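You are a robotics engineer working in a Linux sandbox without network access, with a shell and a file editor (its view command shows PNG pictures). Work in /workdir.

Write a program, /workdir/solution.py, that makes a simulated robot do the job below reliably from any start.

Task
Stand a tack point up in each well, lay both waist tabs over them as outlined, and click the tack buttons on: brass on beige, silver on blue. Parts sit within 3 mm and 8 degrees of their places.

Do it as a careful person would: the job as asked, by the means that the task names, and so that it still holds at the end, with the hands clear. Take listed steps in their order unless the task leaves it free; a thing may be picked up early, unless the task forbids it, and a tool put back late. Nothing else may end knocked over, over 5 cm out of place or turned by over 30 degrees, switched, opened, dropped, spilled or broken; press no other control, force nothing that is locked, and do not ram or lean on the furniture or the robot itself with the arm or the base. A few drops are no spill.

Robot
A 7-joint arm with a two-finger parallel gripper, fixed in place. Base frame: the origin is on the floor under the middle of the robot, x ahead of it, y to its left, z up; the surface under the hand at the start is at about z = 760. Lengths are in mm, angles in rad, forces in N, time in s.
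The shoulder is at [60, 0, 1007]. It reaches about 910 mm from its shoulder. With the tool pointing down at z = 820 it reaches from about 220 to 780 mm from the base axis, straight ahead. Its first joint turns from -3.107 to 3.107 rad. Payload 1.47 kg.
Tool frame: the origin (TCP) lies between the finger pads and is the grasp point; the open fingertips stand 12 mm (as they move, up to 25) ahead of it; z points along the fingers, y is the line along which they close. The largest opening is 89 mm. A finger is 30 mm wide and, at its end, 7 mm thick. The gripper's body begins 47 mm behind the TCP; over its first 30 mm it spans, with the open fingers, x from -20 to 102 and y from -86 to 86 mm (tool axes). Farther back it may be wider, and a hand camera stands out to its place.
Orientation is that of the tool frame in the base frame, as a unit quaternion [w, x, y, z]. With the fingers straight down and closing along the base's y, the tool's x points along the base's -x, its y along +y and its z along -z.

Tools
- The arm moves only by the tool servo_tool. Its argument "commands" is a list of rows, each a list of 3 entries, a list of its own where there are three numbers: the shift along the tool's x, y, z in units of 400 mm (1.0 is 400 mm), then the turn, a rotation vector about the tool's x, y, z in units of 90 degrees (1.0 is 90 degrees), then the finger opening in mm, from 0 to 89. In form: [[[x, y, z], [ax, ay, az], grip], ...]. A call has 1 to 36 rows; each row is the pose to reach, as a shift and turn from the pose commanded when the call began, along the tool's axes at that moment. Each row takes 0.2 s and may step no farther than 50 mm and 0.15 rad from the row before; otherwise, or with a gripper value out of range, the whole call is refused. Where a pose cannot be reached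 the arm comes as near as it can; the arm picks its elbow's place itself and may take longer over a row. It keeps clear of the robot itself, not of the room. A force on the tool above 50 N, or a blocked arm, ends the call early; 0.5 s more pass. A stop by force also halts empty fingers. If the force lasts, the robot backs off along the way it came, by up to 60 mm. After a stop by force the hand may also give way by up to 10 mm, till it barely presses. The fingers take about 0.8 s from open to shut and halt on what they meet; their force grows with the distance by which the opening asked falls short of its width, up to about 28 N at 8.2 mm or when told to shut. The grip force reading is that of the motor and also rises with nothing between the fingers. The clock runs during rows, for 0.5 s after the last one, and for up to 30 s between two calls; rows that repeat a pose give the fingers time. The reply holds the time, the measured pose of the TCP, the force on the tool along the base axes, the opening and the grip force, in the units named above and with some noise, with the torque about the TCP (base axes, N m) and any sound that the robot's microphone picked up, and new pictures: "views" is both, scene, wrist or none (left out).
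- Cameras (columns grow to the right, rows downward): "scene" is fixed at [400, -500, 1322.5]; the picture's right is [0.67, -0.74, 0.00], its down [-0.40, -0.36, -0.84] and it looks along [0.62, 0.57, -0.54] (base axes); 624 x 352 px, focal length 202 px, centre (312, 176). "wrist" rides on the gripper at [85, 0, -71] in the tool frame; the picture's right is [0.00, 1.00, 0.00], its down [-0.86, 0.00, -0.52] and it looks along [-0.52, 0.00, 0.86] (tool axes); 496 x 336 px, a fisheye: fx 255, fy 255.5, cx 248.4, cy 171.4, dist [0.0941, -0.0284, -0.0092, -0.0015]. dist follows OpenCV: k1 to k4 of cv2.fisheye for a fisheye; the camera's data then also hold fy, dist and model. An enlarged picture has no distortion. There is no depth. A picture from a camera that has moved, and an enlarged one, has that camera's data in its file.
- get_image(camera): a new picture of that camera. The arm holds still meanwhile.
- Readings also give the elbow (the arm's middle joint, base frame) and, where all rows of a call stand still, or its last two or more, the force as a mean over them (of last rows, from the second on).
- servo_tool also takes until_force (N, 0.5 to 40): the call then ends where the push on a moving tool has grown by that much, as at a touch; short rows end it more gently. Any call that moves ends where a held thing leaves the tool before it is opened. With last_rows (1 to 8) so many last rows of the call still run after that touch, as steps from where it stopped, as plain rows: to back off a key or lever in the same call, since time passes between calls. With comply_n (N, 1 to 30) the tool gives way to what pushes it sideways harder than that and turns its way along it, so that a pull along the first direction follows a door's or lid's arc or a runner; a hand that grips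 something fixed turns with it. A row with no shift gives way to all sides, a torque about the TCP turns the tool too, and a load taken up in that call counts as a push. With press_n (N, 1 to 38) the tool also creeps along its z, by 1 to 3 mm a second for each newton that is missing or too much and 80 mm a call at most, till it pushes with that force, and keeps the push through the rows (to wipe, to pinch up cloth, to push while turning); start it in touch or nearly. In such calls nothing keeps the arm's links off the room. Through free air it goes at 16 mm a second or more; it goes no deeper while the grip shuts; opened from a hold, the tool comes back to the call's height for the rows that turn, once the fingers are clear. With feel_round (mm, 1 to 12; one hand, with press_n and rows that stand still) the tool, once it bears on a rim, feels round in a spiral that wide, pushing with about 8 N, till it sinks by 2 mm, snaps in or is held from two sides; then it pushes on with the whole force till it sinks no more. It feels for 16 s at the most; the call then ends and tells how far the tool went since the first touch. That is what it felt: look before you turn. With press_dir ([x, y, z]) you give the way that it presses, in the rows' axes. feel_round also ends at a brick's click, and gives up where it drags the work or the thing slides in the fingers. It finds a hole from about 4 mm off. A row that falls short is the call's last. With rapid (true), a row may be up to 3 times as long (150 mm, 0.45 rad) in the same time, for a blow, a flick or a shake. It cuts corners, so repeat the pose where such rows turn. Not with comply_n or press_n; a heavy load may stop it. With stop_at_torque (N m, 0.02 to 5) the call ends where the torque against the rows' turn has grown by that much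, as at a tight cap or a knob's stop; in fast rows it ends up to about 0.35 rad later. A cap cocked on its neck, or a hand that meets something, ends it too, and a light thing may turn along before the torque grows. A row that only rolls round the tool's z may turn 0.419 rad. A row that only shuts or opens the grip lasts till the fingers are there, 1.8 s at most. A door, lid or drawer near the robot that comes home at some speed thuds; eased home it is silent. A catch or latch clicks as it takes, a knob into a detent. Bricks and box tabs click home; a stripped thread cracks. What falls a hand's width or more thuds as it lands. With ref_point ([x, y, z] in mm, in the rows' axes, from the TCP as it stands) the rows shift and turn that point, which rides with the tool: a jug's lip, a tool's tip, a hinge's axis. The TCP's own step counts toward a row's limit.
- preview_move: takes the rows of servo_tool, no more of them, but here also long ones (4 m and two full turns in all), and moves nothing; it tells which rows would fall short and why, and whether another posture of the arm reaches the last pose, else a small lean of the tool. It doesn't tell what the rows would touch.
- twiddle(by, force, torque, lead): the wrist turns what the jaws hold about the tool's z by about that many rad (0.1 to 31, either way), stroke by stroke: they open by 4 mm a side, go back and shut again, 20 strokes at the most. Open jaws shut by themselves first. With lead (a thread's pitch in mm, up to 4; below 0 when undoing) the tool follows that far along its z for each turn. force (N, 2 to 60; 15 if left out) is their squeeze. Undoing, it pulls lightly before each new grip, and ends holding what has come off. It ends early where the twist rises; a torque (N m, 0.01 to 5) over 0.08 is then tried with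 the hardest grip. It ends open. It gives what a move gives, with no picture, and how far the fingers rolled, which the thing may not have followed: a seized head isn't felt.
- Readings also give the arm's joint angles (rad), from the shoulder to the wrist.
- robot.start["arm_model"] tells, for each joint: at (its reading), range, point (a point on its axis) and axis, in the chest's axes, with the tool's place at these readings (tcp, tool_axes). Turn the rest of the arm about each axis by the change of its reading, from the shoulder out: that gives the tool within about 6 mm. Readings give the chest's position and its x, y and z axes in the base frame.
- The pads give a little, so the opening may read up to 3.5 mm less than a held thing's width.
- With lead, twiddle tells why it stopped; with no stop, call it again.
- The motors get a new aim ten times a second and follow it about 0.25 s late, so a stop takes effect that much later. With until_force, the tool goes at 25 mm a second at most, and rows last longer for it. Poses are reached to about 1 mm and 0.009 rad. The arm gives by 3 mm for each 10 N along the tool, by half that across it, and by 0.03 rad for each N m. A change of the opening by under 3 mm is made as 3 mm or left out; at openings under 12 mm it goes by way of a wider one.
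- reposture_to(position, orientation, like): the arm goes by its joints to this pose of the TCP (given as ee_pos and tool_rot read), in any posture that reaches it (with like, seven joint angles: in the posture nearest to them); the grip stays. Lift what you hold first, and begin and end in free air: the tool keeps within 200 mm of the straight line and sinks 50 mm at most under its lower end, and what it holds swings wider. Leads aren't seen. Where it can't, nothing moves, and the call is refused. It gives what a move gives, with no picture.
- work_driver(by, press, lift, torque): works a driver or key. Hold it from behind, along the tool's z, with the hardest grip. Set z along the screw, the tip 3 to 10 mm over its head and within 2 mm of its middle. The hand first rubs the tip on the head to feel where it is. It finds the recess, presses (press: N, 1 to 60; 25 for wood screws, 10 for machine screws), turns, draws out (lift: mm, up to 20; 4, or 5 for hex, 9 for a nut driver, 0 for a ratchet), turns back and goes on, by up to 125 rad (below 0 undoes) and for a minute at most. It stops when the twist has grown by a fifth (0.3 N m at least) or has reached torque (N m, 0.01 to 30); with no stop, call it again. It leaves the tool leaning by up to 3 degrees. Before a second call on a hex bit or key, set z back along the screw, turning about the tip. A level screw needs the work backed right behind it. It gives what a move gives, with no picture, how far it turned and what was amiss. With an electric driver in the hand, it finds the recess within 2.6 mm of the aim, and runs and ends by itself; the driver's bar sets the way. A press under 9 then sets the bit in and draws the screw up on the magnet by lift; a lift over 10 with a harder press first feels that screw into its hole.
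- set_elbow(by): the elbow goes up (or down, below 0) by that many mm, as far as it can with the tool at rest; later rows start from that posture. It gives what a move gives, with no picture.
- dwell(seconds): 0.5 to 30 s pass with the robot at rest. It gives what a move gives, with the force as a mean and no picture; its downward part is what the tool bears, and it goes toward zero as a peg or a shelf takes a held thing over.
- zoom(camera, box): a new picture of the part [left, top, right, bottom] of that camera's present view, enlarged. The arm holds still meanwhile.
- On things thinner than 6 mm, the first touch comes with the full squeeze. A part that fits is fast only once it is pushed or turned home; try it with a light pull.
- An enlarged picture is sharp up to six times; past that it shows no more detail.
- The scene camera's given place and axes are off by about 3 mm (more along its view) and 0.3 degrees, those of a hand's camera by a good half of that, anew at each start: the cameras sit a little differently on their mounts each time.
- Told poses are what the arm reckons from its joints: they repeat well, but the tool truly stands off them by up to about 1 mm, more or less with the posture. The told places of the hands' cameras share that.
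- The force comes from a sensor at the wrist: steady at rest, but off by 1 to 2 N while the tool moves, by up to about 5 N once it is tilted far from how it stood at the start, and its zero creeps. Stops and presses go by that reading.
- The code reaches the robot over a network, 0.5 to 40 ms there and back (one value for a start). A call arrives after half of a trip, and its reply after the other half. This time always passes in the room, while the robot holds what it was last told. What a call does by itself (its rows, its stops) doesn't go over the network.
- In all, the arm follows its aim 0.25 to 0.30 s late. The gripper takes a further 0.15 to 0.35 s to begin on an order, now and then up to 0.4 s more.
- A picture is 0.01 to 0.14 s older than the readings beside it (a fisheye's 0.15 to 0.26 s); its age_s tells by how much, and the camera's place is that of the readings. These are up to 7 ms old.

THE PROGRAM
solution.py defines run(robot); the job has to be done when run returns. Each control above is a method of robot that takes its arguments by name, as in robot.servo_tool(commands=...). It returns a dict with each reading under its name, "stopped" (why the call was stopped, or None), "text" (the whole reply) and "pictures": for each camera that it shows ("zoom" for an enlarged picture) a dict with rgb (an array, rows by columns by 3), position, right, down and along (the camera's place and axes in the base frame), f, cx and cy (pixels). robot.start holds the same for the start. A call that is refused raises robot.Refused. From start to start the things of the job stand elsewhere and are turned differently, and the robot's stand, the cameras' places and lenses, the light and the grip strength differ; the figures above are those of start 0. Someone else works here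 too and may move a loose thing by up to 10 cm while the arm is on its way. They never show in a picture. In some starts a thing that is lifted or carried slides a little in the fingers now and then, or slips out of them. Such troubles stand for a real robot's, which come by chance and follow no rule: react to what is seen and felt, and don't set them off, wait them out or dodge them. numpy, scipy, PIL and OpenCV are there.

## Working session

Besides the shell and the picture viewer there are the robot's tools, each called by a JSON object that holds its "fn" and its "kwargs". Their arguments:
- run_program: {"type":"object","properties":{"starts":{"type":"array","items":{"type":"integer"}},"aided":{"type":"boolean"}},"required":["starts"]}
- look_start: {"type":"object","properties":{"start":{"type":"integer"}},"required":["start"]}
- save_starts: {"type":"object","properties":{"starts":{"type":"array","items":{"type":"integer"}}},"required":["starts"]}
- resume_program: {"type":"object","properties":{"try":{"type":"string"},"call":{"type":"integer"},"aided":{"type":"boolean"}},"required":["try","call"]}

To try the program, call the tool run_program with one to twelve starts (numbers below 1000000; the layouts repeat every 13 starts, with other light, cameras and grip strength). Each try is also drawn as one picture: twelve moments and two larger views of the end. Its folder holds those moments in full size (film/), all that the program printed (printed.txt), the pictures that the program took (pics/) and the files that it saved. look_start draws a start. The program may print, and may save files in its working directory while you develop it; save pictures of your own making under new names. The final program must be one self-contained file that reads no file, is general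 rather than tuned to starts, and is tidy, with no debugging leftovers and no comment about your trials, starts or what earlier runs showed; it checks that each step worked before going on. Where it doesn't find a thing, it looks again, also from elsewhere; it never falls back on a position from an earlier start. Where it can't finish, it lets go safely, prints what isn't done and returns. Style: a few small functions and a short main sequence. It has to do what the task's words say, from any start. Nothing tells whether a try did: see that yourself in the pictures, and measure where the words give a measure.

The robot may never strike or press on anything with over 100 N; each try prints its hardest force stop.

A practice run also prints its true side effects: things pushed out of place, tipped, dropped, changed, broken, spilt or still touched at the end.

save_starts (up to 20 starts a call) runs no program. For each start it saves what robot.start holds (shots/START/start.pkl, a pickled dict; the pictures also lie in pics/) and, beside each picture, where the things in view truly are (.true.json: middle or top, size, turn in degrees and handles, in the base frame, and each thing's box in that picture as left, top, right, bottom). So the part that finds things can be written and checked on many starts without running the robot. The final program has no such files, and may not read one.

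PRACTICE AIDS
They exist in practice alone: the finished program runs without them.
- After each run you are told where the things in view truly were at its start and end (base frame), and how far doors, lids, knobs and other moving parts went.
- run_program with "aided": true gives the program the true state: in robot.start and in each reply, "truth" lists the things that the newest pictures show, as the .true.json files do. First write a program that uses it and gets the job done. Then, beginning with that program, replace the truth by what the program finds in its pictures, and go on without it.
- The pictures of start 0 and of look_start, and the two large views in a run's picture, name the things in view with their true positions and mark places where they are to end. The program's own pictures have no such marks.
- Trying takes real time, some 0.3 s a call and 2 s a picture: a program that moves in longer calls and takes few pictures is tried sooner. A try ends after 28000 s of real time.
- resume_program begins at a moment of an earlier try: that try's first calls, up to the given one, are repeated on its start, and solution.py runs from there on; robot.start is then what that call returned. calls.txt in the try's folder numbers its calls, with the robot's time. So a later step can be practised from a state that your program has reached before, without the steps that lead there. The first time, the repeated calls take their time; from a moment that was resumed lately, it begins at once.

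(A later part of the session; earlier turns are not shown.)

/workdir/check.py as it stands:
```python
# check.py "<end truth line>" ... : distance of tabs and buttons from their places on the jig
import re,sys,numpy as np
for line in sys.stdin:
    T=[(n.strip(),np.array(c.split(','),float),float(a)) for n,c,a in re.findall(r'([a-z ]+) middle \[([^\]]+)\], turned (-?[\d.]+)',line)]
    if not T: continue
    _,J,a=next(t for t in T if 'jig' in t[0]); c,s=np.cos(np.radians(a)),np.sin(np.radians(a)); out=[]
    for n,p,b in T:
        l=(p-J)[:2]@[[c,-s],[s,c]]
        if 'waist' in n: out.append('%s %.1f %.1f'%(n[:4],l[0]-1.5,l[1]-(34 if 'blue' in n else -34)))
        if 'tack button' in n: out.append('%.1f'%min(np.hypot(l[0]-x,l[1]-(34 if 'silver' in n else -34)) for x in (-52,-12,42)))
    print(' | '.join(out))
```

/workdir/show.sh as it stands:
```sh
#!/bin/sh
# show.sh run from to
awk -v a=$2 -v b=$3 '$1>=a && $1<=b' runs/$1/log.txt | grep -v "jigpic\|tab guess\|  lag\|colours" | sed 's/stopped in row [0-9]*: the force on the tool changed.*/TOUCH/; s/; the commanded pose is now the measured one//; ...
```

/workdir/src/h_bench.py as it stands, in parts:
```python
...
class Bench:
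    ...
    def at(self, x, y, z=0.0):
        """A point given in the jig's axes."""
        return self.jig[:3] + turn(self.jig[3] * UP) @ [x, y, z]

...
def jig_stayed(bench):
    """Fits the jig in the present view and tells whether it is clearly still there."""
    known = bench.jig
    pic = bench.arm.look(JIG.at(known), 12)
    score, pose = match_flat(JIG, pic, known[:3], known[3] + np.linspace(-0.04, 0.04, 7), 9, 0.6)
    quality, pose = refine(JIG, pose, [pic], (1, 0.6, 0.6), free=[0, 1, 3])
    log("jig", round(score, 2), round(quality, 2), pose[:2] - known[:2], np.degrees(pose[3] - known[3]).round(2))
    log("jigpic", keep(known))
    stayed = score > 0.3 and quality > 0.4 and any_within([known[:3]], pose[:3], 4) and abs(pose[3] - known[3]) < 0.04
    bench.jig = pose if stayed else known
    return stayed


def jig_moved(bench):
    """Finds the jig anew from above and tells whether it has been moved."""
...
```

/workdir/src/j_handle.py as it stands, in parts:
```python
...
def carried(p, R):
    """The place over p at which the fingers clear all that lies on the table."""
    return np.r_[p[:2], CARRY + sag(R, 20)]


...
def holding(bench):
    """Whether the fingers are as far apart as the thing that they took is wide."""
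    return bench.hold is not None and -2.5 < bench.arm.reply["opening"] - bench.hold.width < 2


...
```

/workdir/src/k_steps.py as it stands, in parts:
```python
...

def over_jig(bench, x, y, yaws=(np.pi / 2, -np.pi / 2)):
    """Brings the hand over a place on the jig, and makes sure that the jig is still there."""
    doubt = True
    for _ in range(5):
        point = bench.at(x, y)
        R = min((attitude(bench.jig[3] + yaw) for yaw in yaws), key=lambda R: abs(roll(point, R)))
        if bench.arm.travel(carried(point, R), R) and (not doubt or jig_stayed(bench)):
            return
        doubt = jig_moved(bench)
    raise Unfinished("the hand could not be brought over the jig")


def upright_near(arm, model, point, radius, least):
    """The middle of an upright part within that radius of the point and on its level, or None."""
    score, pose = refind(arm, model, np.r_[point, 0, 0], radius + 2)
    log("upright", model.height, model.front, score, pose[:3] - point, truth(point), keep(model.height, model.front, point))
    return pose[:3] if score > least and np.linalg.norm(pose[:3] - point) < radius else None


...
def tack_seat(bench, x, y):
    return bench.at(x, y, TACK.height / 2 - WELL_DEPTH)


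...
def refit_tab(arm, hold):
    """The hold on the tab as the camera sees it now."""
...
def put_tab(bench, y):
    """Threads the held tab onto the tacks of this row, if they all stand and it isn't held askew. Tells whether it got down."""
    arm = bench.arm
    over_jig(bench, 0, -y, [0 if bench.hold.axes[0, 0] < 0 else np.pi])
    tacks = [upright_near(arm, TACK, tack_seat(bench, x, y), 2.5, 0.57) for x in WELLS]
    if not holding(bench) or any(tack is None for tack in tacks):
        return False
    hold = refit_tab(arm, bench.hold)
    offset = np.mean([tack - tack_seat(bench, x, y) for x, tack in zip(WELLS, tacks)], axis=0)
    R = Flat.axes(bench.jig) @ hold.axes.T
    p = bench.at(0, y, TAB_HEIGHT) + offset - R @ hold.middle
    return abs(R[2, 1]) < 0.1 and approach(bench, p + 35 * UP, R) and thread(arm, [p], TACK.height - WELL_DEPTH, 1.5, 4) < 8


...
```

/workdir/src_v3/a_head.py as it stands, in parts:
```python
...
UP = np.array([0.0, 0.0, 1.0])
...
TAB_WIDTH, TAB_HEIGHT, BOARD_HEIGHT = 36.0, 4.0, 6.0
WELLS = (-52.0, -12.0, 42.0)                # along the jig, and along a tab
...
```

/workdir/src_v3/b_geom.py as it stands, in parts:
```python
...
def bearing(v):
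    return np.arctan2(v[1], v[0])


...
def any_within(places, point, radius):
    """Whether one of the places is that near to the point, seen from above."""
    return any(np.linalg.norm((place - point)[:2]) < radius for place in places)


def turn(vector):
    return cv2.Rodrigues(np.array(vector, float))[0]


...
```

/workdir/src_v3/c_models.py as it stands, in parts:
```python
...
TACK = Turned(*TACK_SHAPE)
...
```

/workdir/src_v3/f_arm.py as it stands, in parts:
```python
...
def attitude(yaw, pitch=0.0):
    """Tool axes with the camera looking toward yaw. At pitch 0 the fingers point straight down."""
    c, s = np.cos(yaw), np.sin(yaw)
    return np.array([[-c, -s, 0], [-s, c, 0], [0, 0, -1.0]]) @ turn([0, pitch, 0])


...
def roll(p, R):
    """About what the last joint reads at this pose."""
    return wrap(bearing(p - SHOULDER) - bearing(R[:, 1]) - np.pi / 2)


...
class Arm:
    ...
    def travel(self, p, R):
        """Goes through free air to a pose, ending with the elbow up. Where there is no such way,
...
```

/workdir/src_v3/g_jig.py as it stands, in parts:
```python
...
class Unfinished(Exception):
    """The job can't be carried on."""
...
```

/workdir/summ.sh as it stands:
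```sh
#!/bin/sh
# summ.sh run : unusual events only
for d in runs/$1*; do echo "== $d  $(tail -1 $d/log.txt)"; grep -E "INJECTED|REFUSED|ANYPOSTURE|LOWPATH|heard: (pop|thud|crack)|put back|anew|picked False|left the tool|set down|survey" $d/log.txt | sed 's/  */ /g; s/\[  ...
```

```bash
cd /workdir && python3 - <<'EOF'
p='src/h_bench.py'; s=open(p).read()
s=s.replace('''    stayed = score > 0.3 and quality > 0.4 and any_within([known[:3]], pose[:3], 4) and abs(pose[3] - known[3]) < 0.04
    bench.jig = pose if stayed else known
''','''    stayed = score > 0.5 and any_within([known[:3]], pose[:3], 4) and abs(pose[3] - known[3]) < 0.04
    bench.jig = pose if stayed and quality > 0.62 else known
''')
s=s.replace('''    """Fits the jig in the present view and tells whether it is clearly still there."""''','''    """Tells whether the present view clearly shows the jig in its place. A sharp fit renews that place."""''')
open(p,'w').write(s)
p='src/k_steps.py'; s=open(p).read()
a=s.index('def over_jig'); b=s.index('def upright_near')
s=s[:a]+'''def hover(bench, x, y, yaws):
    """Brings the hand over a place on the jig, with one of these headings to it. Tells whether it got there."""
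    point = bench.at(x, y)
    R = min((attitude(bench.jig[3] + yaw) for yaw in yaws), key=lambda R: abs(roll(point, R)))
    return bench.arm.travel(carried(point, R), R)


def over_jig(bench, x, y):
    """Brings the hand over a well, and makes sure that the jig is still there."""
    doubt = True
    for _ in range(5):
        if hover(bench, x, y, (np.pi / 2, -np.pi / 2)) and (not doubt or jig_stayed(bench)):
            return
        doubt = jig_moved(bench)
    raise Unfinished("the hand could not be brought over the jig")


'''+s[b:]
a=s.index('    arm = bench.arm\n    over_jig(bench, 0, -y'); b=s.index('    return abs(R[2, 1]) < 0.1')
s=s[:a]+'''    arm = bench.arm
    hover(bench, 0, -y, [0 if bench.hold.axes[0, 0] < 0 else np.pi])
    tacks = [upright_near(arm, TACK, tack_seat(bench, x, y), 2.5, 0.57) for x in WELLS]
    if not holding(bench) or any(tack is None for tack in tacks):
        return False
    hold, axes = refit_tab(arm, bench.hold), turn(bearing(tacks[-1] - tacks[0]) * UP)
    middle = np.mean(tacks, axis=0) - np.mean(WELLS) * axes[:, 0]
    R = axes @ hold.axes.T
    p = np.r_[middle[:2], bench.jig[2] + TAB_HEIGHT] - R @ hold.middle
'''+s[b:]
open(p,'w').write(s)
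EOF
./build.sh dev && sed -n '/^def put_tab/,/^def tab_lies/p' src/k_steps.py
```

```text
1333 solution.py
def put_tab(bench, y):
    """Threads the held tab onto the tacks of this row, if they all stand and it isn't held askew. Tells whether it got down."""
    arm = bench.arm
    hover(bench, 0, -y, [0 if bench.hold.axes[0, 0] < 0 else np.pi])
    tacks = [upright_near(arm, TACK, tack_seat(bench, x, y), 2.5, 0.57) for x in WELLS]
    if not holding(bench) or any(tack is None for tack in tacks):
        return False
    hold, axes = refit_tab(arm, bench.hold), turn(bearing(tacks[-1] - tacks[0]) * UP)
    middle = np.mean(tacks, axis=0) - np.mean(WELLS) * axes[:, 0]
    R = axes @ hold.axes.T
    p = np.r_[middle[:2], bench.jig[2] + TAB_HEIGHT] - R @ hold.middle
    return abs(R[2, 1]) < 0.1 and approach(bench, p + 35 * UP, R) and thread(arm, [p], TACK.height - WELL_DEPTH, 1.5, 4) < 8


def tab_lies(bench, name):
```

{"fn": "run_program", "kwargs": {"starts": [66,67,69,70,71,72]}}

```text
start 66: the program ran to its end; ended at 1401 s after 893 calls; force stops 0; side effects: none; picture: runs/035_start66/film.png
truly, at the start (base frame, mm): button jig middle [345.0, 491.0, 766.0], turned -47.0 degrees; beige waist tab middle [243.0, 584.0, 774.0], turned 49.0 degrees; copper tack middle [247.0, 420.0, 767.0], turned 34.0 degrees; blue waist tab middle [188.0, 631.0, 774.0], turned 49.0 degrees; copper tack middle [160.0, 435.0, 767.0], turned -172.0 degrees; brass tack button middle [515.0, 376.0, 771.0], turned 106.0 degrees; brass tack button middle [481.0, 238.0, 765.0], turned -163.0 degrees; brass tack button middle [591.0, 383.0, 768.0], turned 11.0 degrees; silver tack button middle [272.0, 383.0, 765.0], turned -147.0 degrees; silver tack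 button middle [513.0, 275.0, 765.0], turned -128.0 degrees; silver tack button middle [329.0, 277.0, 765.0], turned -112.0 degrees; tab rest middle [213.0, 604.0, 766.0], turned -41.0 degrees
truly, at the end (base frame, mm): button jig middle [345.0, 491.0, 766.0], turned -47.0 degrees; beige waist tab middle [321.0, 466.0, 775.0], turned -48.0 degrees; blue waist tab middle [370.0, 512.0, 775.0], turned -47.0 degrees; brass tack button middle [285.0, 505.0, 783.0], turned -23.0 degrees; brass tack button middle [312.0, 476.0, 783.0], turned 118.0 degrees; brass tack button middle [349.0, 437.0, 783.0], turned 126.0 degrees; silver tack button middle [398.0, 483.0, 783.0], turned 137.0 degrees; silver tack button middle [361.0, 523.0, 783.0], turned 146.0 degrees; silver tack button middle [334.0, 552.0, 783.0], turned -132.0 degrees; denim patch middle [386.0, 623.0, 763.0], its own corners [[333.0, 608.0, 761.0], [396.0, 579.0, 761.0], [436.0, 637.0, 761.0], [374.0, 665.0, 761.0]], 100% lying open; twill facing strip middle [492.0, 600.0, 763.0], its own corners [[393.0, 559.0, 761.0], [431.0, 517.0, 761.0], [585.0, 645.0, 766.0], [548.0, 687.0, 761.0]], 100% lying open; green button board middle [450.0, 330.0, 763.0], turned -45.0 degrees; pencil middle [564.0, 428.0, 764.0], turned -49.0 degrees; tab rest middle [213.0, 604.0, 766.0], turned -41.0 degrees; empty bobbin middle [443.0, 705.0, 770.0], turned -45.0 degrees; black bobbin middle [478.0, 695.0, 770.0], turned -45.0 degrees
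truly, parts that move: sliders drawer slides from 0 (shut) to 110 (open) mm: 0 at the start, 0 to 0 on the way, 0 at the end; spares drawer slides from 0 (shut) to 110 (open) mm: 0 at the start, 0 to 0 on the way, 0 at the end; thimbles drawer slides from 0 (shut) to 110 (open) mm: 0 at the start, 0 to 0 on the way, 0 at the end

start 67: the program ran to its end; ended at 1483 s after 921 calls; force stops 0; side effects: none; picture: runs/035_start67/film.png
truly, at the start (base frame, mm): button jig middle [337.0, 563.0, 766.0], turned -40.0 degrees; beige waist tab middle [196.0, 620.0, 774.0], turned 47.0 degrees; copper tack middle [300.0, 385.0, 767.0], turned 21.0 degrees; copper tack middle [318.0, 356.0, 767.0], turned -120.0 degrees; copper tack middle [418.0, 410.0, 773.0], turned 14.0 degrees; blue waist tab middle [143.0, 669.0, 774.0], turned 47.0 degrees; copper tack middle [337.0, 404.0, 767.0], turned -162.0 degrees; copper tack middle [192.0, 493.0, 767.0], turned -104.0 degrees; copper tack middle [560.0, 363.0, 767.0], turned -31.0 degrees; brass tack button middle [250.0, 445.0, 765.0], turned -69.0 degrees; brass tack button middle [313.0, 441.0, 765.0], turned 140.0 degrees; brass tack button middle [539.0, 484.0, 765.0], turned 169.0 degrees; silver tack button middle [458.0, 584.0, 765.0], turned -75.0 degrees; silver tack button middle [636.0, 487.0, 765.0], turned 125.0 degrees; silver tack button middle [384.0, 291.0, 765.0], turned -55.0 degrees; green button board middle [450.0, 400.0, 763.0], turned -45.0 degrees
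truly, at the end (base frame, mm): button jig middle [337.0, 563.0, 766.0], turned -40.0 degrees; beige waist tab middle [316.0, 534.0, 775.0], turned -40.0 degrees; blue waist tab middle [359.0, 587.0, 775.0], turned -40.0 degrees; brass tack button middle [275.0, 569.0, 783.0], turned -151.0 degrees; brass tack button middle [347.0, 510.0, 783.0], turned 70.0 degrees; brass tack button middle [305.0, 544.0, 783.0], turned 88.0 degrees; silver tack button middle [318.0, 622.0, 783.0], turned -157.0 degrees; silver tack button middle [390.0, 562.0, 783.0], turned -59.0 degrees; silver tack button middle [349.0, 597.0, 783.0], turned -95.0 degrees; denim patch middle [385.0, 693.0, 763.0], its own corners [[333.0, 678.0, 761.0], [396.0, 650.0, 761.0], [436.0, 708.0, 761.0], [374.0, 736.0, 761.0]], 100% lying open; twill facing strip middle [491.0, 671.0, 763.0], its own corners [[393.0, 630.0, 761.0], [431.0, 587.0, 761.0], [585.0, 716.0, 766.0], [548.0, 758.0, 761.0]], 100% lying open; green button board middle [450.0, 400.0, 763.0], turned -45.0 degrees; pencil middle [579.0, 509.0, 764.0], turned -51.0 degrees; empty bobbin middle [443.0, 776.0, 770.0], turned -45.0 degrees; black bobbin middle [478.0, 766.0, 770.0], turned -45.0 degrees; bobbin dish middle [459.0, 771.0, 769.0], turned -45.0 degrees
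truly, parts that move: sliders drawer slides from 0 (shut) to 110 (open) mm: 0 at the start, 0 to 0 on the way, 0 at the end; spares drawer slides from 0 (shut) to 110 (open) mm: 0 at the start, 0 to 0 on the way, 0 at the end; thimbles drawer slides from 0 (shut) to 110 (open) mm: 0 at the start, 0 to 0 on the way, 0 at the end

start 69: the program ran to its end; ended at 1203 s after 776 calls; force stops 0; side effects: pencil was pushed out of place; picture: runs/035_start69/film.png
truly, at the start (base frame, mm): button jig middle [191.0, 545.0, 766.0], turned -45.0 degrees; beige waist tab middle [84.0, 650.0, 774.0], turned 50.0 degrees; copper tack middle [37.0, 525.0, 767.0], turned 41.0 degrees; blue waist tab middle [29.0, 696.0, 774.0], turned 50.0 degrees; copper tack middle [344.0, 602.0, 767.0], turned 134.0 degrees; copper tack middle [94.0, 478.0, 767.0], turned 48.0 degrees; copper tack middle [110.0, 452.0, 767.0], turned 132.0 degrees; brass tack button middle [428.0, 421.0, 765.0], turned 109.0 degrees; brass tack button middle [272.0, 285.0, 771.0], turned -149.0 degrees; brass tack button middle [478.0, 433.0, 765.0], turned 57.0 degrees; silver tack button middle [291.0, 350.0, 771.0], turned -152.0 degrees; silver tack button middle [200.0, 406.0, 765.0], turned 52.0 degrees; silver tack button middle [281.0, 406.0, 771.0], turned 122.0 degrees; tab rest middle [54.0, 670.0, 766.0], turned -40.0 degrees; green button board middle [310.0, 366.0, 763.0], turned -48.0 degrees; denim patch middle [244.0, 693.0, 763.0], its own corners [[191.0, 678.0, 761.0], [255.0, 650.0, 761.0], [294.0, 708.0, 761.0], [232.0, 736.0, 761.0]], 100% lying open
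truly, at the end (base frame, mm): button jig middle [191.0, 545.0, 766.0], turned -45.0 degrees; beige waist tab middle [168.0, 518.0, 775.0], turned -45.0 degrees; blue waist tab middle [216.0, 566.0, 775.0], turned -45.0 degrees; brass tack button middle [159.0, 529.0, 783.0], turned 24.0 degrees; brass tack button middle [130.0, 557.0, 783.0], turned 164.0 degrees; brass tack button middle [197.0, 491.0, 783.0], turned -28.0 degrees; silver tack button middle [178.0, 606.0, 783.0], turned 129.0 degrees; silver tack button middle [245.0, 539.0, 783.0], turned 15.0 degrees; silver tack button middle [207.0, 577.0, 783.0], turned 36.0 degrees; denim patch middle [244.0, 693.0, 763.0], its own corners [[191.0, 678.0, 761.0], [255.0, 650.0, 761.0], [294.0, 708.0, 761.0], [232.0, 736.0, 761.0]], 100% lying open; twill facing strip middle [350.0, 671.0, 763.0], its own corners [[251.0, 630.0, 761.0], [290.0, 587.0, 761.0], [444.0, 716.0, 766.0], [407.0, 758.0, 761.0]], 100% lying open; green button board middle [310.0, 366.0, 763.0], turned -48.0 degrees; pencil middle [436.0, 508.0, 764.0], turned -51.0 degrees; tab rest middle [54.0, 670.0, 766.0], turned -40.0 degrees; empty bobbin middle [302.0, 776.0, 770.0], turned -45.0 degrees; black bobbin middle [337.0, 766.0, 770.0], turned -45.0 degrees
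truly, parts that move: sliders drawer slides from 0 (shut) to 110 (open) mm: 0 at the start, 0 to 0 on the way, 0 at the end

start 70: the program ran to its end; ended at 1341 s after 853 calls; force stops 0; side effects: none; picture: runs/035_start70/film.png
truly, at the start (base frame, mm): button jig middle [439.0, 439.0, 766.0], turned -45.0 degrees; beige waist tab middle [303.0, 519.0, 774.0], turned 45.0 degrees; blue waist tab middle [252.0, 570.0, 774.0], turned 45.0 degrees; brass tack button middle [316.0, 402.0, 765.0], turned 104.0 degrees; brass tack button middle [395.0, 277.0, 765.0], turned 16.0 degrees; brass tack button middle [465.0, 191.0, 765.0], turned 103.0 degrees; silver tack button middle [632.0, 223.0, 765.0], turned -164.0 degrees; silver tack button middle [654.0, 424.0, 769.0], turned -51.0 degrees; silver tack button middle [579.0, 445.0, 765.0], turned -58.0 degrees; tab rest middle [274.0, 542.0, 766.0], turned -45.0 degrees
truly, at the end (base frame, mm): button jig middle [413.0, 456.0, 766.0], turned -45.0 degrees; beige waist tab middle [389.0, 430.0, 775.0], turned -45.0 degrees; blue waist tab middle [437.0, 479.0, 775.0], turned -44.0 degrees; brass tack button middle [419.0, 402.0, 783.0], turned 31.0 degrees; brass tack button middle [380.0, 440.0, 783.0], turned 21.0 degrees; brass tack button middle [352.0, 468.0, 783.0], turned 67.0 degrees; silver tack button middle [399.0, 516.0, 783.0], turned 102.0 degrees; silver tack button middle [466.0, 450.0, 783.0], turned -62.0 degrees; silver tack button middle [428.0, 488.0, 783.0], turned -135.0 degrees; denim patch middle [492.0, 587.0, 763.0], its own corners [[439.0, 572.0, 761.0], [502.0, 544.0, 761.0], [542.0, 602.0, 761.0], [480.0, 630.0, 761.0]], 100% lying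 open; twill facing strip middle [598.0, 565.0, 763.0], its own corners [[499.0, 524.0, 761.0], [537.0, 481.0, 761.0], [692.0, 610.0, 766.0], [654.0, 652.0, 761.0]], 100% lying open; green button board middle [556.0, 294.0, 763.0], turned -45.0 degrees; tab rest middle [274.0, 542.0, 766.0], turned -45.0 degrees; pencil middle [686.0, 403.0, 764.0], turned -51.0 degrees; empty bobbin middle [549.0, 670.0, 770.0], turned -45.0 degrees; bobbin dish middle [565.0, 665.0, 769.0], turned -45.0 degrees

start 71: the program ran to its end; ended at 1425 s after 910 calls; force stops 0; side effects: none; picture: runs/035_start71/film.png
truly, at the start (base frame, mm): button jig middle [441.0, 437.0, 766.0], turned -43.0 degrees; beige waist tab middle [334.0, 541.0, 774.0], turned 43.0 degrees; copper tack middle [407.0, 327.0, 767.0], turned 134.0 degrees; copper tack middle [392.0, 293.0, 767.0], turned 167.0 degrees; copper tack middle [432.0, 308.0, 767.0], turned -49.0 degrees; blue waist tab middle [285.0, 593.0, 774.0], turned 43.0 degrees; copper tack middle [426.0, 250.0, 767.0], turned -33.0 degrees; copper tack middle [569.0, 171.0, 767.0], turned -119.0 degrees; copper tack middle [515.0, 299.0, 773.0], turned -46.0 degrees; brass tack button middle [717.0, 359.0, 769.0], turned 132.0 degrees; brass tack button middle [554.0, 277.0, 771.0], turned -91.0 degrees; brass tack button middle [626.0, 466.0, 765.0], turned -133.0 degrees; silver tack button middle [347.0, 377.0, 765.0], turned -27.0 degrees; silver tack button middle [482.0, 171.0, 765.0], turned 143.0 degrees; silver tack button middle [592.0, 199.0, 765.0], turned -68.0 degrees; mending basket middle [937.0, 32.0, 1015.0], turned -45.0 degrees
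truly, at the end (base frame, mm): button jig middle [441.0, 437.0, 766.0], turned -43.0 degrees; beige waist tab middle [418.0, 410.0, 775.0], turned -44.0 degrees; blue waist tab middle [464.0, 459.0, 775.0], turned -44.0 degrees; brass tack button middle [448.0, 383.0, 783.0], turned -135.0 degrees; brass tack button middle [408.0, 420.0, 783.0], turned -145.0 degrees; brass tack button middle [379.0, 448.0, 783.0], turned -172.0 degrees; silver tack button middle [455.0, 469.0, 783.0], turned -110.0 degrees; silver tack button middle [495.0, 432.0, 783.0], turned 79.0 degrees; silver tack button middle [426.0, 497.0, 783.0], turned -150.0 degrees; green button board middle [556.0, 294.0, 763.0], turned -45.0 degrees; denim patch middle [492.0, 587.0, 763.0], its own corners [[439.0, 572.0, 761.0], [502.0, 544.0, 761.0], [542.0, 602.0, 761.0], [480.0, 630.0, 761.0]], 100% lying open; twill facing strip middle [598.0, 565.0, 763.0], its own corners [[499.0, 524.0, 761.0], [537.0, 481.0, 761.0], [692.0, 610.0, 766.0], [654.0, 652.0, 761.0]], 100% lying open; tab rest middle [307.0, 564.0, 766.0], turned -47.0 degrees; pencil middle [720.0, 372.0, 764.0], turned -44.0 degrees; empty bobbin middle [549.0, 670.0, 770.0], turned -45.0 degrees; black bobbin middle [585.0, 660.0, 770.0], turned -45.0 degrees
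truly, parts that move: spares drawer slides from 0 (shut) to 110 (open) mm: 0 at the start, 0 to 0 on the way, 0 at the end; sliders drawer slides from 0 (shut) to 110 (open) mm: 0 at the start, 0 to 0 on the way, 0 at the end

start 72: the program ran to its end; ended at 1377 s after 868 calls; force stops 0; side effects: none; picture: runs/035_start72/film.png
truly, at the start (base frame, mm): button jig middle [346.0, 495.0, 766.0], turned -54.0 degrees; beige waist tab middle [262.0, 616.0, 774.0], turned 41.0 degrees; blue waist tab middle [214.0, 671.0, 774.0], turned 41.0 degrees; brass tack button middle [415.0, 292.0, 768.0], turned -78.0 degrees; brass tack button middle [503.0, 447.0, 771.0], turned -165.0 degrees; silver tack button middle [240.0, 449.0, 765.0], turned -22.0 degrees; silver tack button middle [653.0, 386.0, 765.0], turned 154.0 degrees; tab rest middle [235.0, 641.0, 766.0], turned -49.0 degrees
truly, at the end (base frame, mm): button jig middle [331.0, 469.0, 766.0], turned -55.0 degrees; beige waist tab middle [303.0, 446.0, 775.0], turned -55.0 degrees; blue waist tab middle [359.0, 485.0, 775.0], turned -55.0 degrees; brass tack button middle [273.0, 491.0, 783.0], turned 16.0 degrees; brass tack button middle [327.0, 414.0, 783.0], turned -2.0 degrees; brass tack button middle [296.0, 458.0, 783.0], turned 111.0 degrees; silver tack button middle [351.0, 497.0, 783.0], turned -28.0 degrees; silver tack button middle [382.0, 453.0, 783.0], turned 32.0 degrees; silver tack button middle [328.0, 530.0, 783.0], turned 119.0 degrees; green button board middle [485.0, 365.0, 763.0], turned -45.0 degrees; denim patch middle [421.0, 658.0, 763.0], its own corners [[368.0, 643.0, 761.0], [432.0, 615.0, 761.0], [471.0, 672.0, 761.0], [409.0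, 701.0, 761.0]], 100% lying open; twill facing strip middle [527.0, 636.0, 763.0], its own corners [[428.0, 594.0, 761.0], [466.0, 552.0, 761.0], [621.0, 681.0, 766.0], [583.0, 723.0, 761.0]], 100% lying open; pencil middle [623.0, 472.0, 764.0], turned -48.0 degrees; tab rest middle [235.0, 641.0, 766.0], turned -49.0 degrees; empty bobbin middle [478.0, 741.0, 770.0], turned -45.0 degrees; bobbin dish middle [495.0, 736.0, 769.0], turned -45.0 degrees
truly, parts that move: spares drawer slides from 0 (shut) to 110 (open) mm: 0 at the start, 0 to 0 on the way, 0 at the end; pins drawer slides from 0 (shut) to 110 (open) mm: 0 at the start, 0 to 0 on the way, 0 at the end
```

```bash
cd /workdir; ./summ.sh 035; for d in runs/035*; do echo $d snaps $(grep -c "heard: snap" $d/log.txt) "printed: $(cat $d/printed.txt)"; done; ./show.sh 035_start69 0 800 | grep -E "try|grasp|near|shut|lower .*TOUCH|stopped" | grep -A4 -E "try.*\[(47|48|34|42)[0-9]" | cut -c1-130
```

```text
== runs/035_start66   893 1401 end
   picked:  91
   survey:  72 381
   set:  673
== runs/035_start67   921 1483 end
   picked:  258
   survey:  69 388
   set:  814 847
== runs/035_start69   776 1203 end
   picked:  555
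   survey:  72
== runs/035_start70   853 1341 end
   survey:  81
   jig:  35
   set:  250 700 782
== runs/035_start71   910 1425 end
   survey:  78
   set:  307 523 686
== runs/035_start72   864 1377 end
   survey:  84
   jig:  38
   REFUSED:  1 1 330 330
   set:  345 641
   ANYPOSTURE:  2 331
runs/035_start66 snaps 6 printed: 
runs/035_start67 snaps 6 printed: 
runs/035_start69 snaps 6 printed: 
runs/035_start70 snaps 6 printed: 
runs/035_start71 snaps 6 printed: 
runs/035_start72 snaps 6 printed: 
 121 174 try tack 0.77 [343.94 602.04]
 132 191 grasp 0.07 0.00 w 4.00 pitch 0.00 rel 0.00 left 0.00 roll -1.15 [11. 0. 23.1]
 138 205 near 0.83 [0.23 0.03 0. ] 
 141 211 shut 3.90 [0.1, 0.1, -0.2]
 149 225 lower [0.21 -0.95 -0.98] TOUCH
--
 483 734 try brass button 0.89 [426.04 421.37]
 495 750 grasp 0.49 0.16 w 18.90 pitch 0.00 rel 0.00 left 0.00 roll -1.39 [-11. -0. 23.15]
 501 768 near 0.84 [0.02 -0. 0. ] 
 504 774 shut 18.90 [0.0, 0.3, -0.2]
 513 789 lower [0.57 0.88 1.53] TOUCH
--
 532 819 try brass button 0.81 [476.51 433.76]
 545 836 grasp 1.28 0.16 w 18.90 pitch 0.00 rel 0.00 left 0.00 roll -2.32 [-11. 0. 23.15]
 551 856 near 0.84 [0.06 -0.01 0. ] 
 553 860 lower [0.86 0.75 2.89] TOUCH
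 568 880 grasp 1.77 0.16 w 18.90 pitch 0.00 rel 0.00 left 0.00 roll -1.48 [11. -0. 23.15]
```

```bash
cd /workdir && ls && cat src/i_plan.py && wc -l src/*
```

```text
__pycache__
ba.py
base.py
build.sh
cal.pkl
check.py
det.pkl
dev.py
exp1.py
exp10.py
exp11.py
exp12.py
exp13.py
exp14.py
exp15.py
exp16.py
exp17.py
exp2.py
exp3.py
exp4.py
exp5.py
exp6.py
exp7.py
exp8.py
exp9.py
expR.py
expS.py
id.pkl
mont.py
pics
picsat.py
runs
shots
show.sh
show_truth.py
solution.py
src
src_v1
src_v2
src_v3
start0
stats.py
summ.sh
t_cal.py
t_clut.py
t_det.py
t_det2.py
t_det3.py
t_geo.py
t_hand.py
t_id.py
t_id2.py
t_k.py
t_laid.py
t_laid2.py
t_lay.py
t_pin.py
t_plan.py
t_prof.py
t_s37.py
t_seat.py
t_shift.py
t_st.py
t_stay.py
t_sv2.py
t_sv3.py
t_sv4.py
t_sv5.py
t_sv6.py
t_sv7.py
t_sv8.py
t_tab.py
t_tab2.py
t_well.py
v
vis.py
xcommon.py

# ---------------------------------------------------------------- choosing how to take a part

Grip = namedtuple("Grip", "height width depth")  # above the part's middle; between the pads; inside the fingertips
CAP, PIN, HEAD = Grip(1.75, 18.9, 3.6), Grip(3.0, 4.0, 4.9), Grip(-6.4, 14.0, 3.5)
Grasp = namedtuple("Grasp", "p R width release left final")  # the pitch to set it down with; its tilt then; no regrasp follows
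PITCHES = (-0.21, 1.19)  # beyond these the hand's body would come down on the table
TIPS = fingertips(18)


class Clutter:
    """The strong edges in a view from above. They stand for things that the hand should keep off."""

    def __init__(self, pic, centre, half):
        tone, valid = plan(pic, centre, half, 1.0)
        slopes = [ndimage.gaussian_filter(tone, (1.3, 1.3, 0), order=order) for order in ((0, 1, 0), (1, 0, 0))]
        self.edges = np.where(valid, np.clip(np.linalg.norm(slopes, axis=(0, 3)) / 0.08 - 0.7, 0, 1), 1)
        x, y = np.meshgrid(*[np.arange(-half, half + 1.0)] * 2)
        self.points = centre + np.dstack([x, y, 0 * x])

    def at(self, points):
        return ndimage.map_coordinates(self.edges, (points - self.points[0, 0]).T[1::-1], order=0)


def opening_for(width):
    return max(width + 12, 18)


@lru_cache
def hand_points(width):
    """Points on the fingers, open for a thing of that width, and on the rest of the hand, in the tool's axes."""
    across = np.outer((-1, 1), opening_for(width) / 2 + np.array([-4, -1, 2, 5, 8, 11])).ravel()
    fingers = product(np.linspace(-17, 17, 11), across, TIPS - np.array([0, 8, 20]))
    knuckles = product((-15, 0, 15), (-55, -45, -35, 35, 45, 55), (-5, -25))
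    body = product((-20, 40, 102), (-86, -43, 0, 43, 86), (-47, -77))
    wrist = product((-50, 50), (-40, -20, 0, 20, 40), (-100, -130, -160, -200, -250))
    return np.array([*fingers, *knuckles, *body, *wrist])


def crowding(bench, clutter, points, place):
    """How badly the hand's points, at work on the place, come near things there or lean out toward the furniture."""
    height = np.maximum(points[:, 2] - TABLE - 6, 0)
    near_things = clutter.at(points) @ (np.exp(-height / 10) + 0.15 * (height < 55)) / 35
    outward = bench.distance(points).max() - max(260, bench.distance(place) + 45)
    return near_things + (max(outward, 0) / 25) ** 2


def sag(R, opening):
    """How far the fingers' lowest corner is below the TCP."""
    return np.abs(R[2, :2]) @ [15, opening / 2 + 7] - TIPS * R[2, 2]


def attitudes_round(axis):
    """Attitudes of the hand that have this axis between the pads, each with the pitch that makes it upright."""
    level = unit(np.cross(axis, UP) + [0, 1e-6, 0])
    for spin, upright_at in product(np.arange(36) * np.pi / 18, np.arange(-36, 36) * np.pi / 36):
        y = turn(spin * axis) @ level
        R = np.c_[np.cross(axis, y), y, -axis] @ turn([0, upright_at, 0])
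        if abs(y[2]) < 0.45 and PITCHES[0] <= np.arctan2(R[2, 0], -R[2, 2]) <= PITCHES[1]:
            yield R, upright_at


def grasps(part):
    """The ways to take a part across its axis, as (effort, grasp). The effort grows with the regrasps still needed."""
    model, middle, tilt = part.kind.model, part.pose[:3], tilt_of(part.pose)
    upright = tilt < 0.13
    axis = UP if upright else axis_of(part.pose)
    grip = CAP if model is BUTTON else PIN if tilt < 1.2 else HEAD
    opening, centre = opening_for(grip.width), middle + grip.height * axis
    for (R, upright_at), x in product(attitudes_round(axis), (-11, 0, 11)):
        p = centre - R @ [x, 0, TIPS - grip.depth]
        p = p + max(foot_of(model, part.pose) + 0.8 - p[2] + sag(R, opening), 0) * UP
        on_pad = (centre - p) @ R
        if abs(on_pad[0]) > 13.5 or on_pad[2] > TIPS - 1.5 or (grip is PIN and upright_at and x * upright_at >= 0):
            continue
        release = np.clip(upright_at, *PITCHES)
        left, pitched = abs(upright_at - release), attitude(0, release)
        fall = sag(pitched, opening) + pitched[2] @ ((middle - p) @ R) - model.rise(left)
        final = upright and upright_at == 0
        regrasps = (not final) + (left > (0.6 if model is BUTTON else 0.95)) + (left > 1.8)
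        lean = np.arccos(min(-R[2, 2], 1))
        off_pad = 0.4 * (x < 11) if grip is PIN else 0.015 * abs(x)
        yield (1.5 * regrasps + 1.2 * left + 0.5 * lean + 0.2 * abs(release) + 2 * abs(R[2, 1]) + 0.15 * max(fall, 0) + off_pad,
               Grasp(p, R, grip.width, release, left, final))


def pinches(part):
    """Grasps along a leaning part's axis, by its top. They only serve to take it out of a tight place."""
    model, tilt = part.kind.model, tilt_of(part.pose)
    points, level = model(part.pose, SHOULDER, False)[0], foot_of(model, part.pose) + 9.5
    top = points[points[:, 2] > level]
    for yaw, x in product((np.pi / 2, -np.pi / 2) if np.sin(tilt) > 0.4 else (), (-11, 0, 11)):
        R = attitude(bearing(axis_of(part.pose)) + yaw)
        centre = R @ ((top @ R).min(0) + (top @ R).max(0)) / 2
        yield Grasp(np.r_[(centre - x * R[:, 0])[:2], level + TIPS], R, BUTTON.height if model is BUTTON else 3.3, 0.0, tilt, False)


def choose_grasp(bench, part):
    """The best grasp that is unlike those that failed there. The camera has to be over the part."""
    place, tried = part.pose[:3], bench.missed_at(part.pose[:3])
    clutter = Clutter(bench.arm.look(place, 110), place, 110)
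    clutter.edges[np.linalg.norm(clutter.points - place, axis=2) < part.kind.model.radius + 3.5] = 0
    clutter.edges[(bench.gap(clutter.points) == 0) & (bench.gap(place) > 0)] = 3
    options = list(grasps(part))
    options += [(min(effort for effort, _ in options) + 2, pinch) for pinch in pinches(part)]
    options = [(effort, grasp) for effort, grasp in options if reachable(grasp.p, grasp.R, 4)]
    if not options:
        raise Unfinished(f"a {part.kind.name} is out of reach")

    def cost(option):
        effort, (p, R, width, *_) = option
        repeats = sum(np.exp(-2 * np.sum((R - other) ** 2)) + (R[:, 1] @ other[:, 1]) ** 16 for other in tried)
        effort += 2.5 * (R[2, 2] > -0.6 and bench.distance(place) > 170)
        return effort + crowding(bench, clutter, p + hand_points(width) @ R.T, place) + 0.8 * repeats + 0.05 * abs(roll(p, R))

    grasp = min(options, key=cost)[1]
    log("grasp", cost(min(options, key=cost)), min(options, key=cost)[0], "w", grasp.width, "pitch", np.degrees(np.arctan2(grasp.R[2, 0], -grasp.R[2, 2])), "rel", np.degrees(grasp.release), "left", np.degrees(grasp.left), "roll", roll(grasp.p, grasp.R), (place - grasp.p) @ grasp.R)
    return grasp


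def free_spot(bench):
    """A bare place on the table beside the jig, and the clutter round it."""
    centre = np.r_[bench.jig[:2], TABLE]
    bench.arm.face(centre, 450)
    clutter = Clutter(bench.arm.look(centre, 220), centre, 200)
    room = ndimage.distance_transform_edt(clutter.edges < 0.6)
    gap = bench.gap(clutter.points)
    remote = np.abs(np.linalg.norm((clutter.points - SHOULDER)[..., :2], axis=2) - 520)
    merit = np.minimum(np.minimum(room, gap), 45) - 0.05 * remote - 100 * (gap > room + 12)
    log("spot", clutter.points[np.unravel_index(merit.argmax(), merit.shape)], room[np.unravel_index(merit.argmax(), merit.shape)])
    return clutter.points[np.unravel_index(merit.argmax(), merit.shape)], clutter
   25 src/a_head.py
   45 src/b_geom.py
   83 src/c_models.py
  131 src/d_fit.py
   93 src/e_parts.py
  126 src/f_arm.py
   65 src/g_jig.py
  170 src/h_bench.py
  131 src/i_plan.py
  138 src/j_handle.py
  249 src/k_steps.py
   23 src/z_main.py
 1279 total
```

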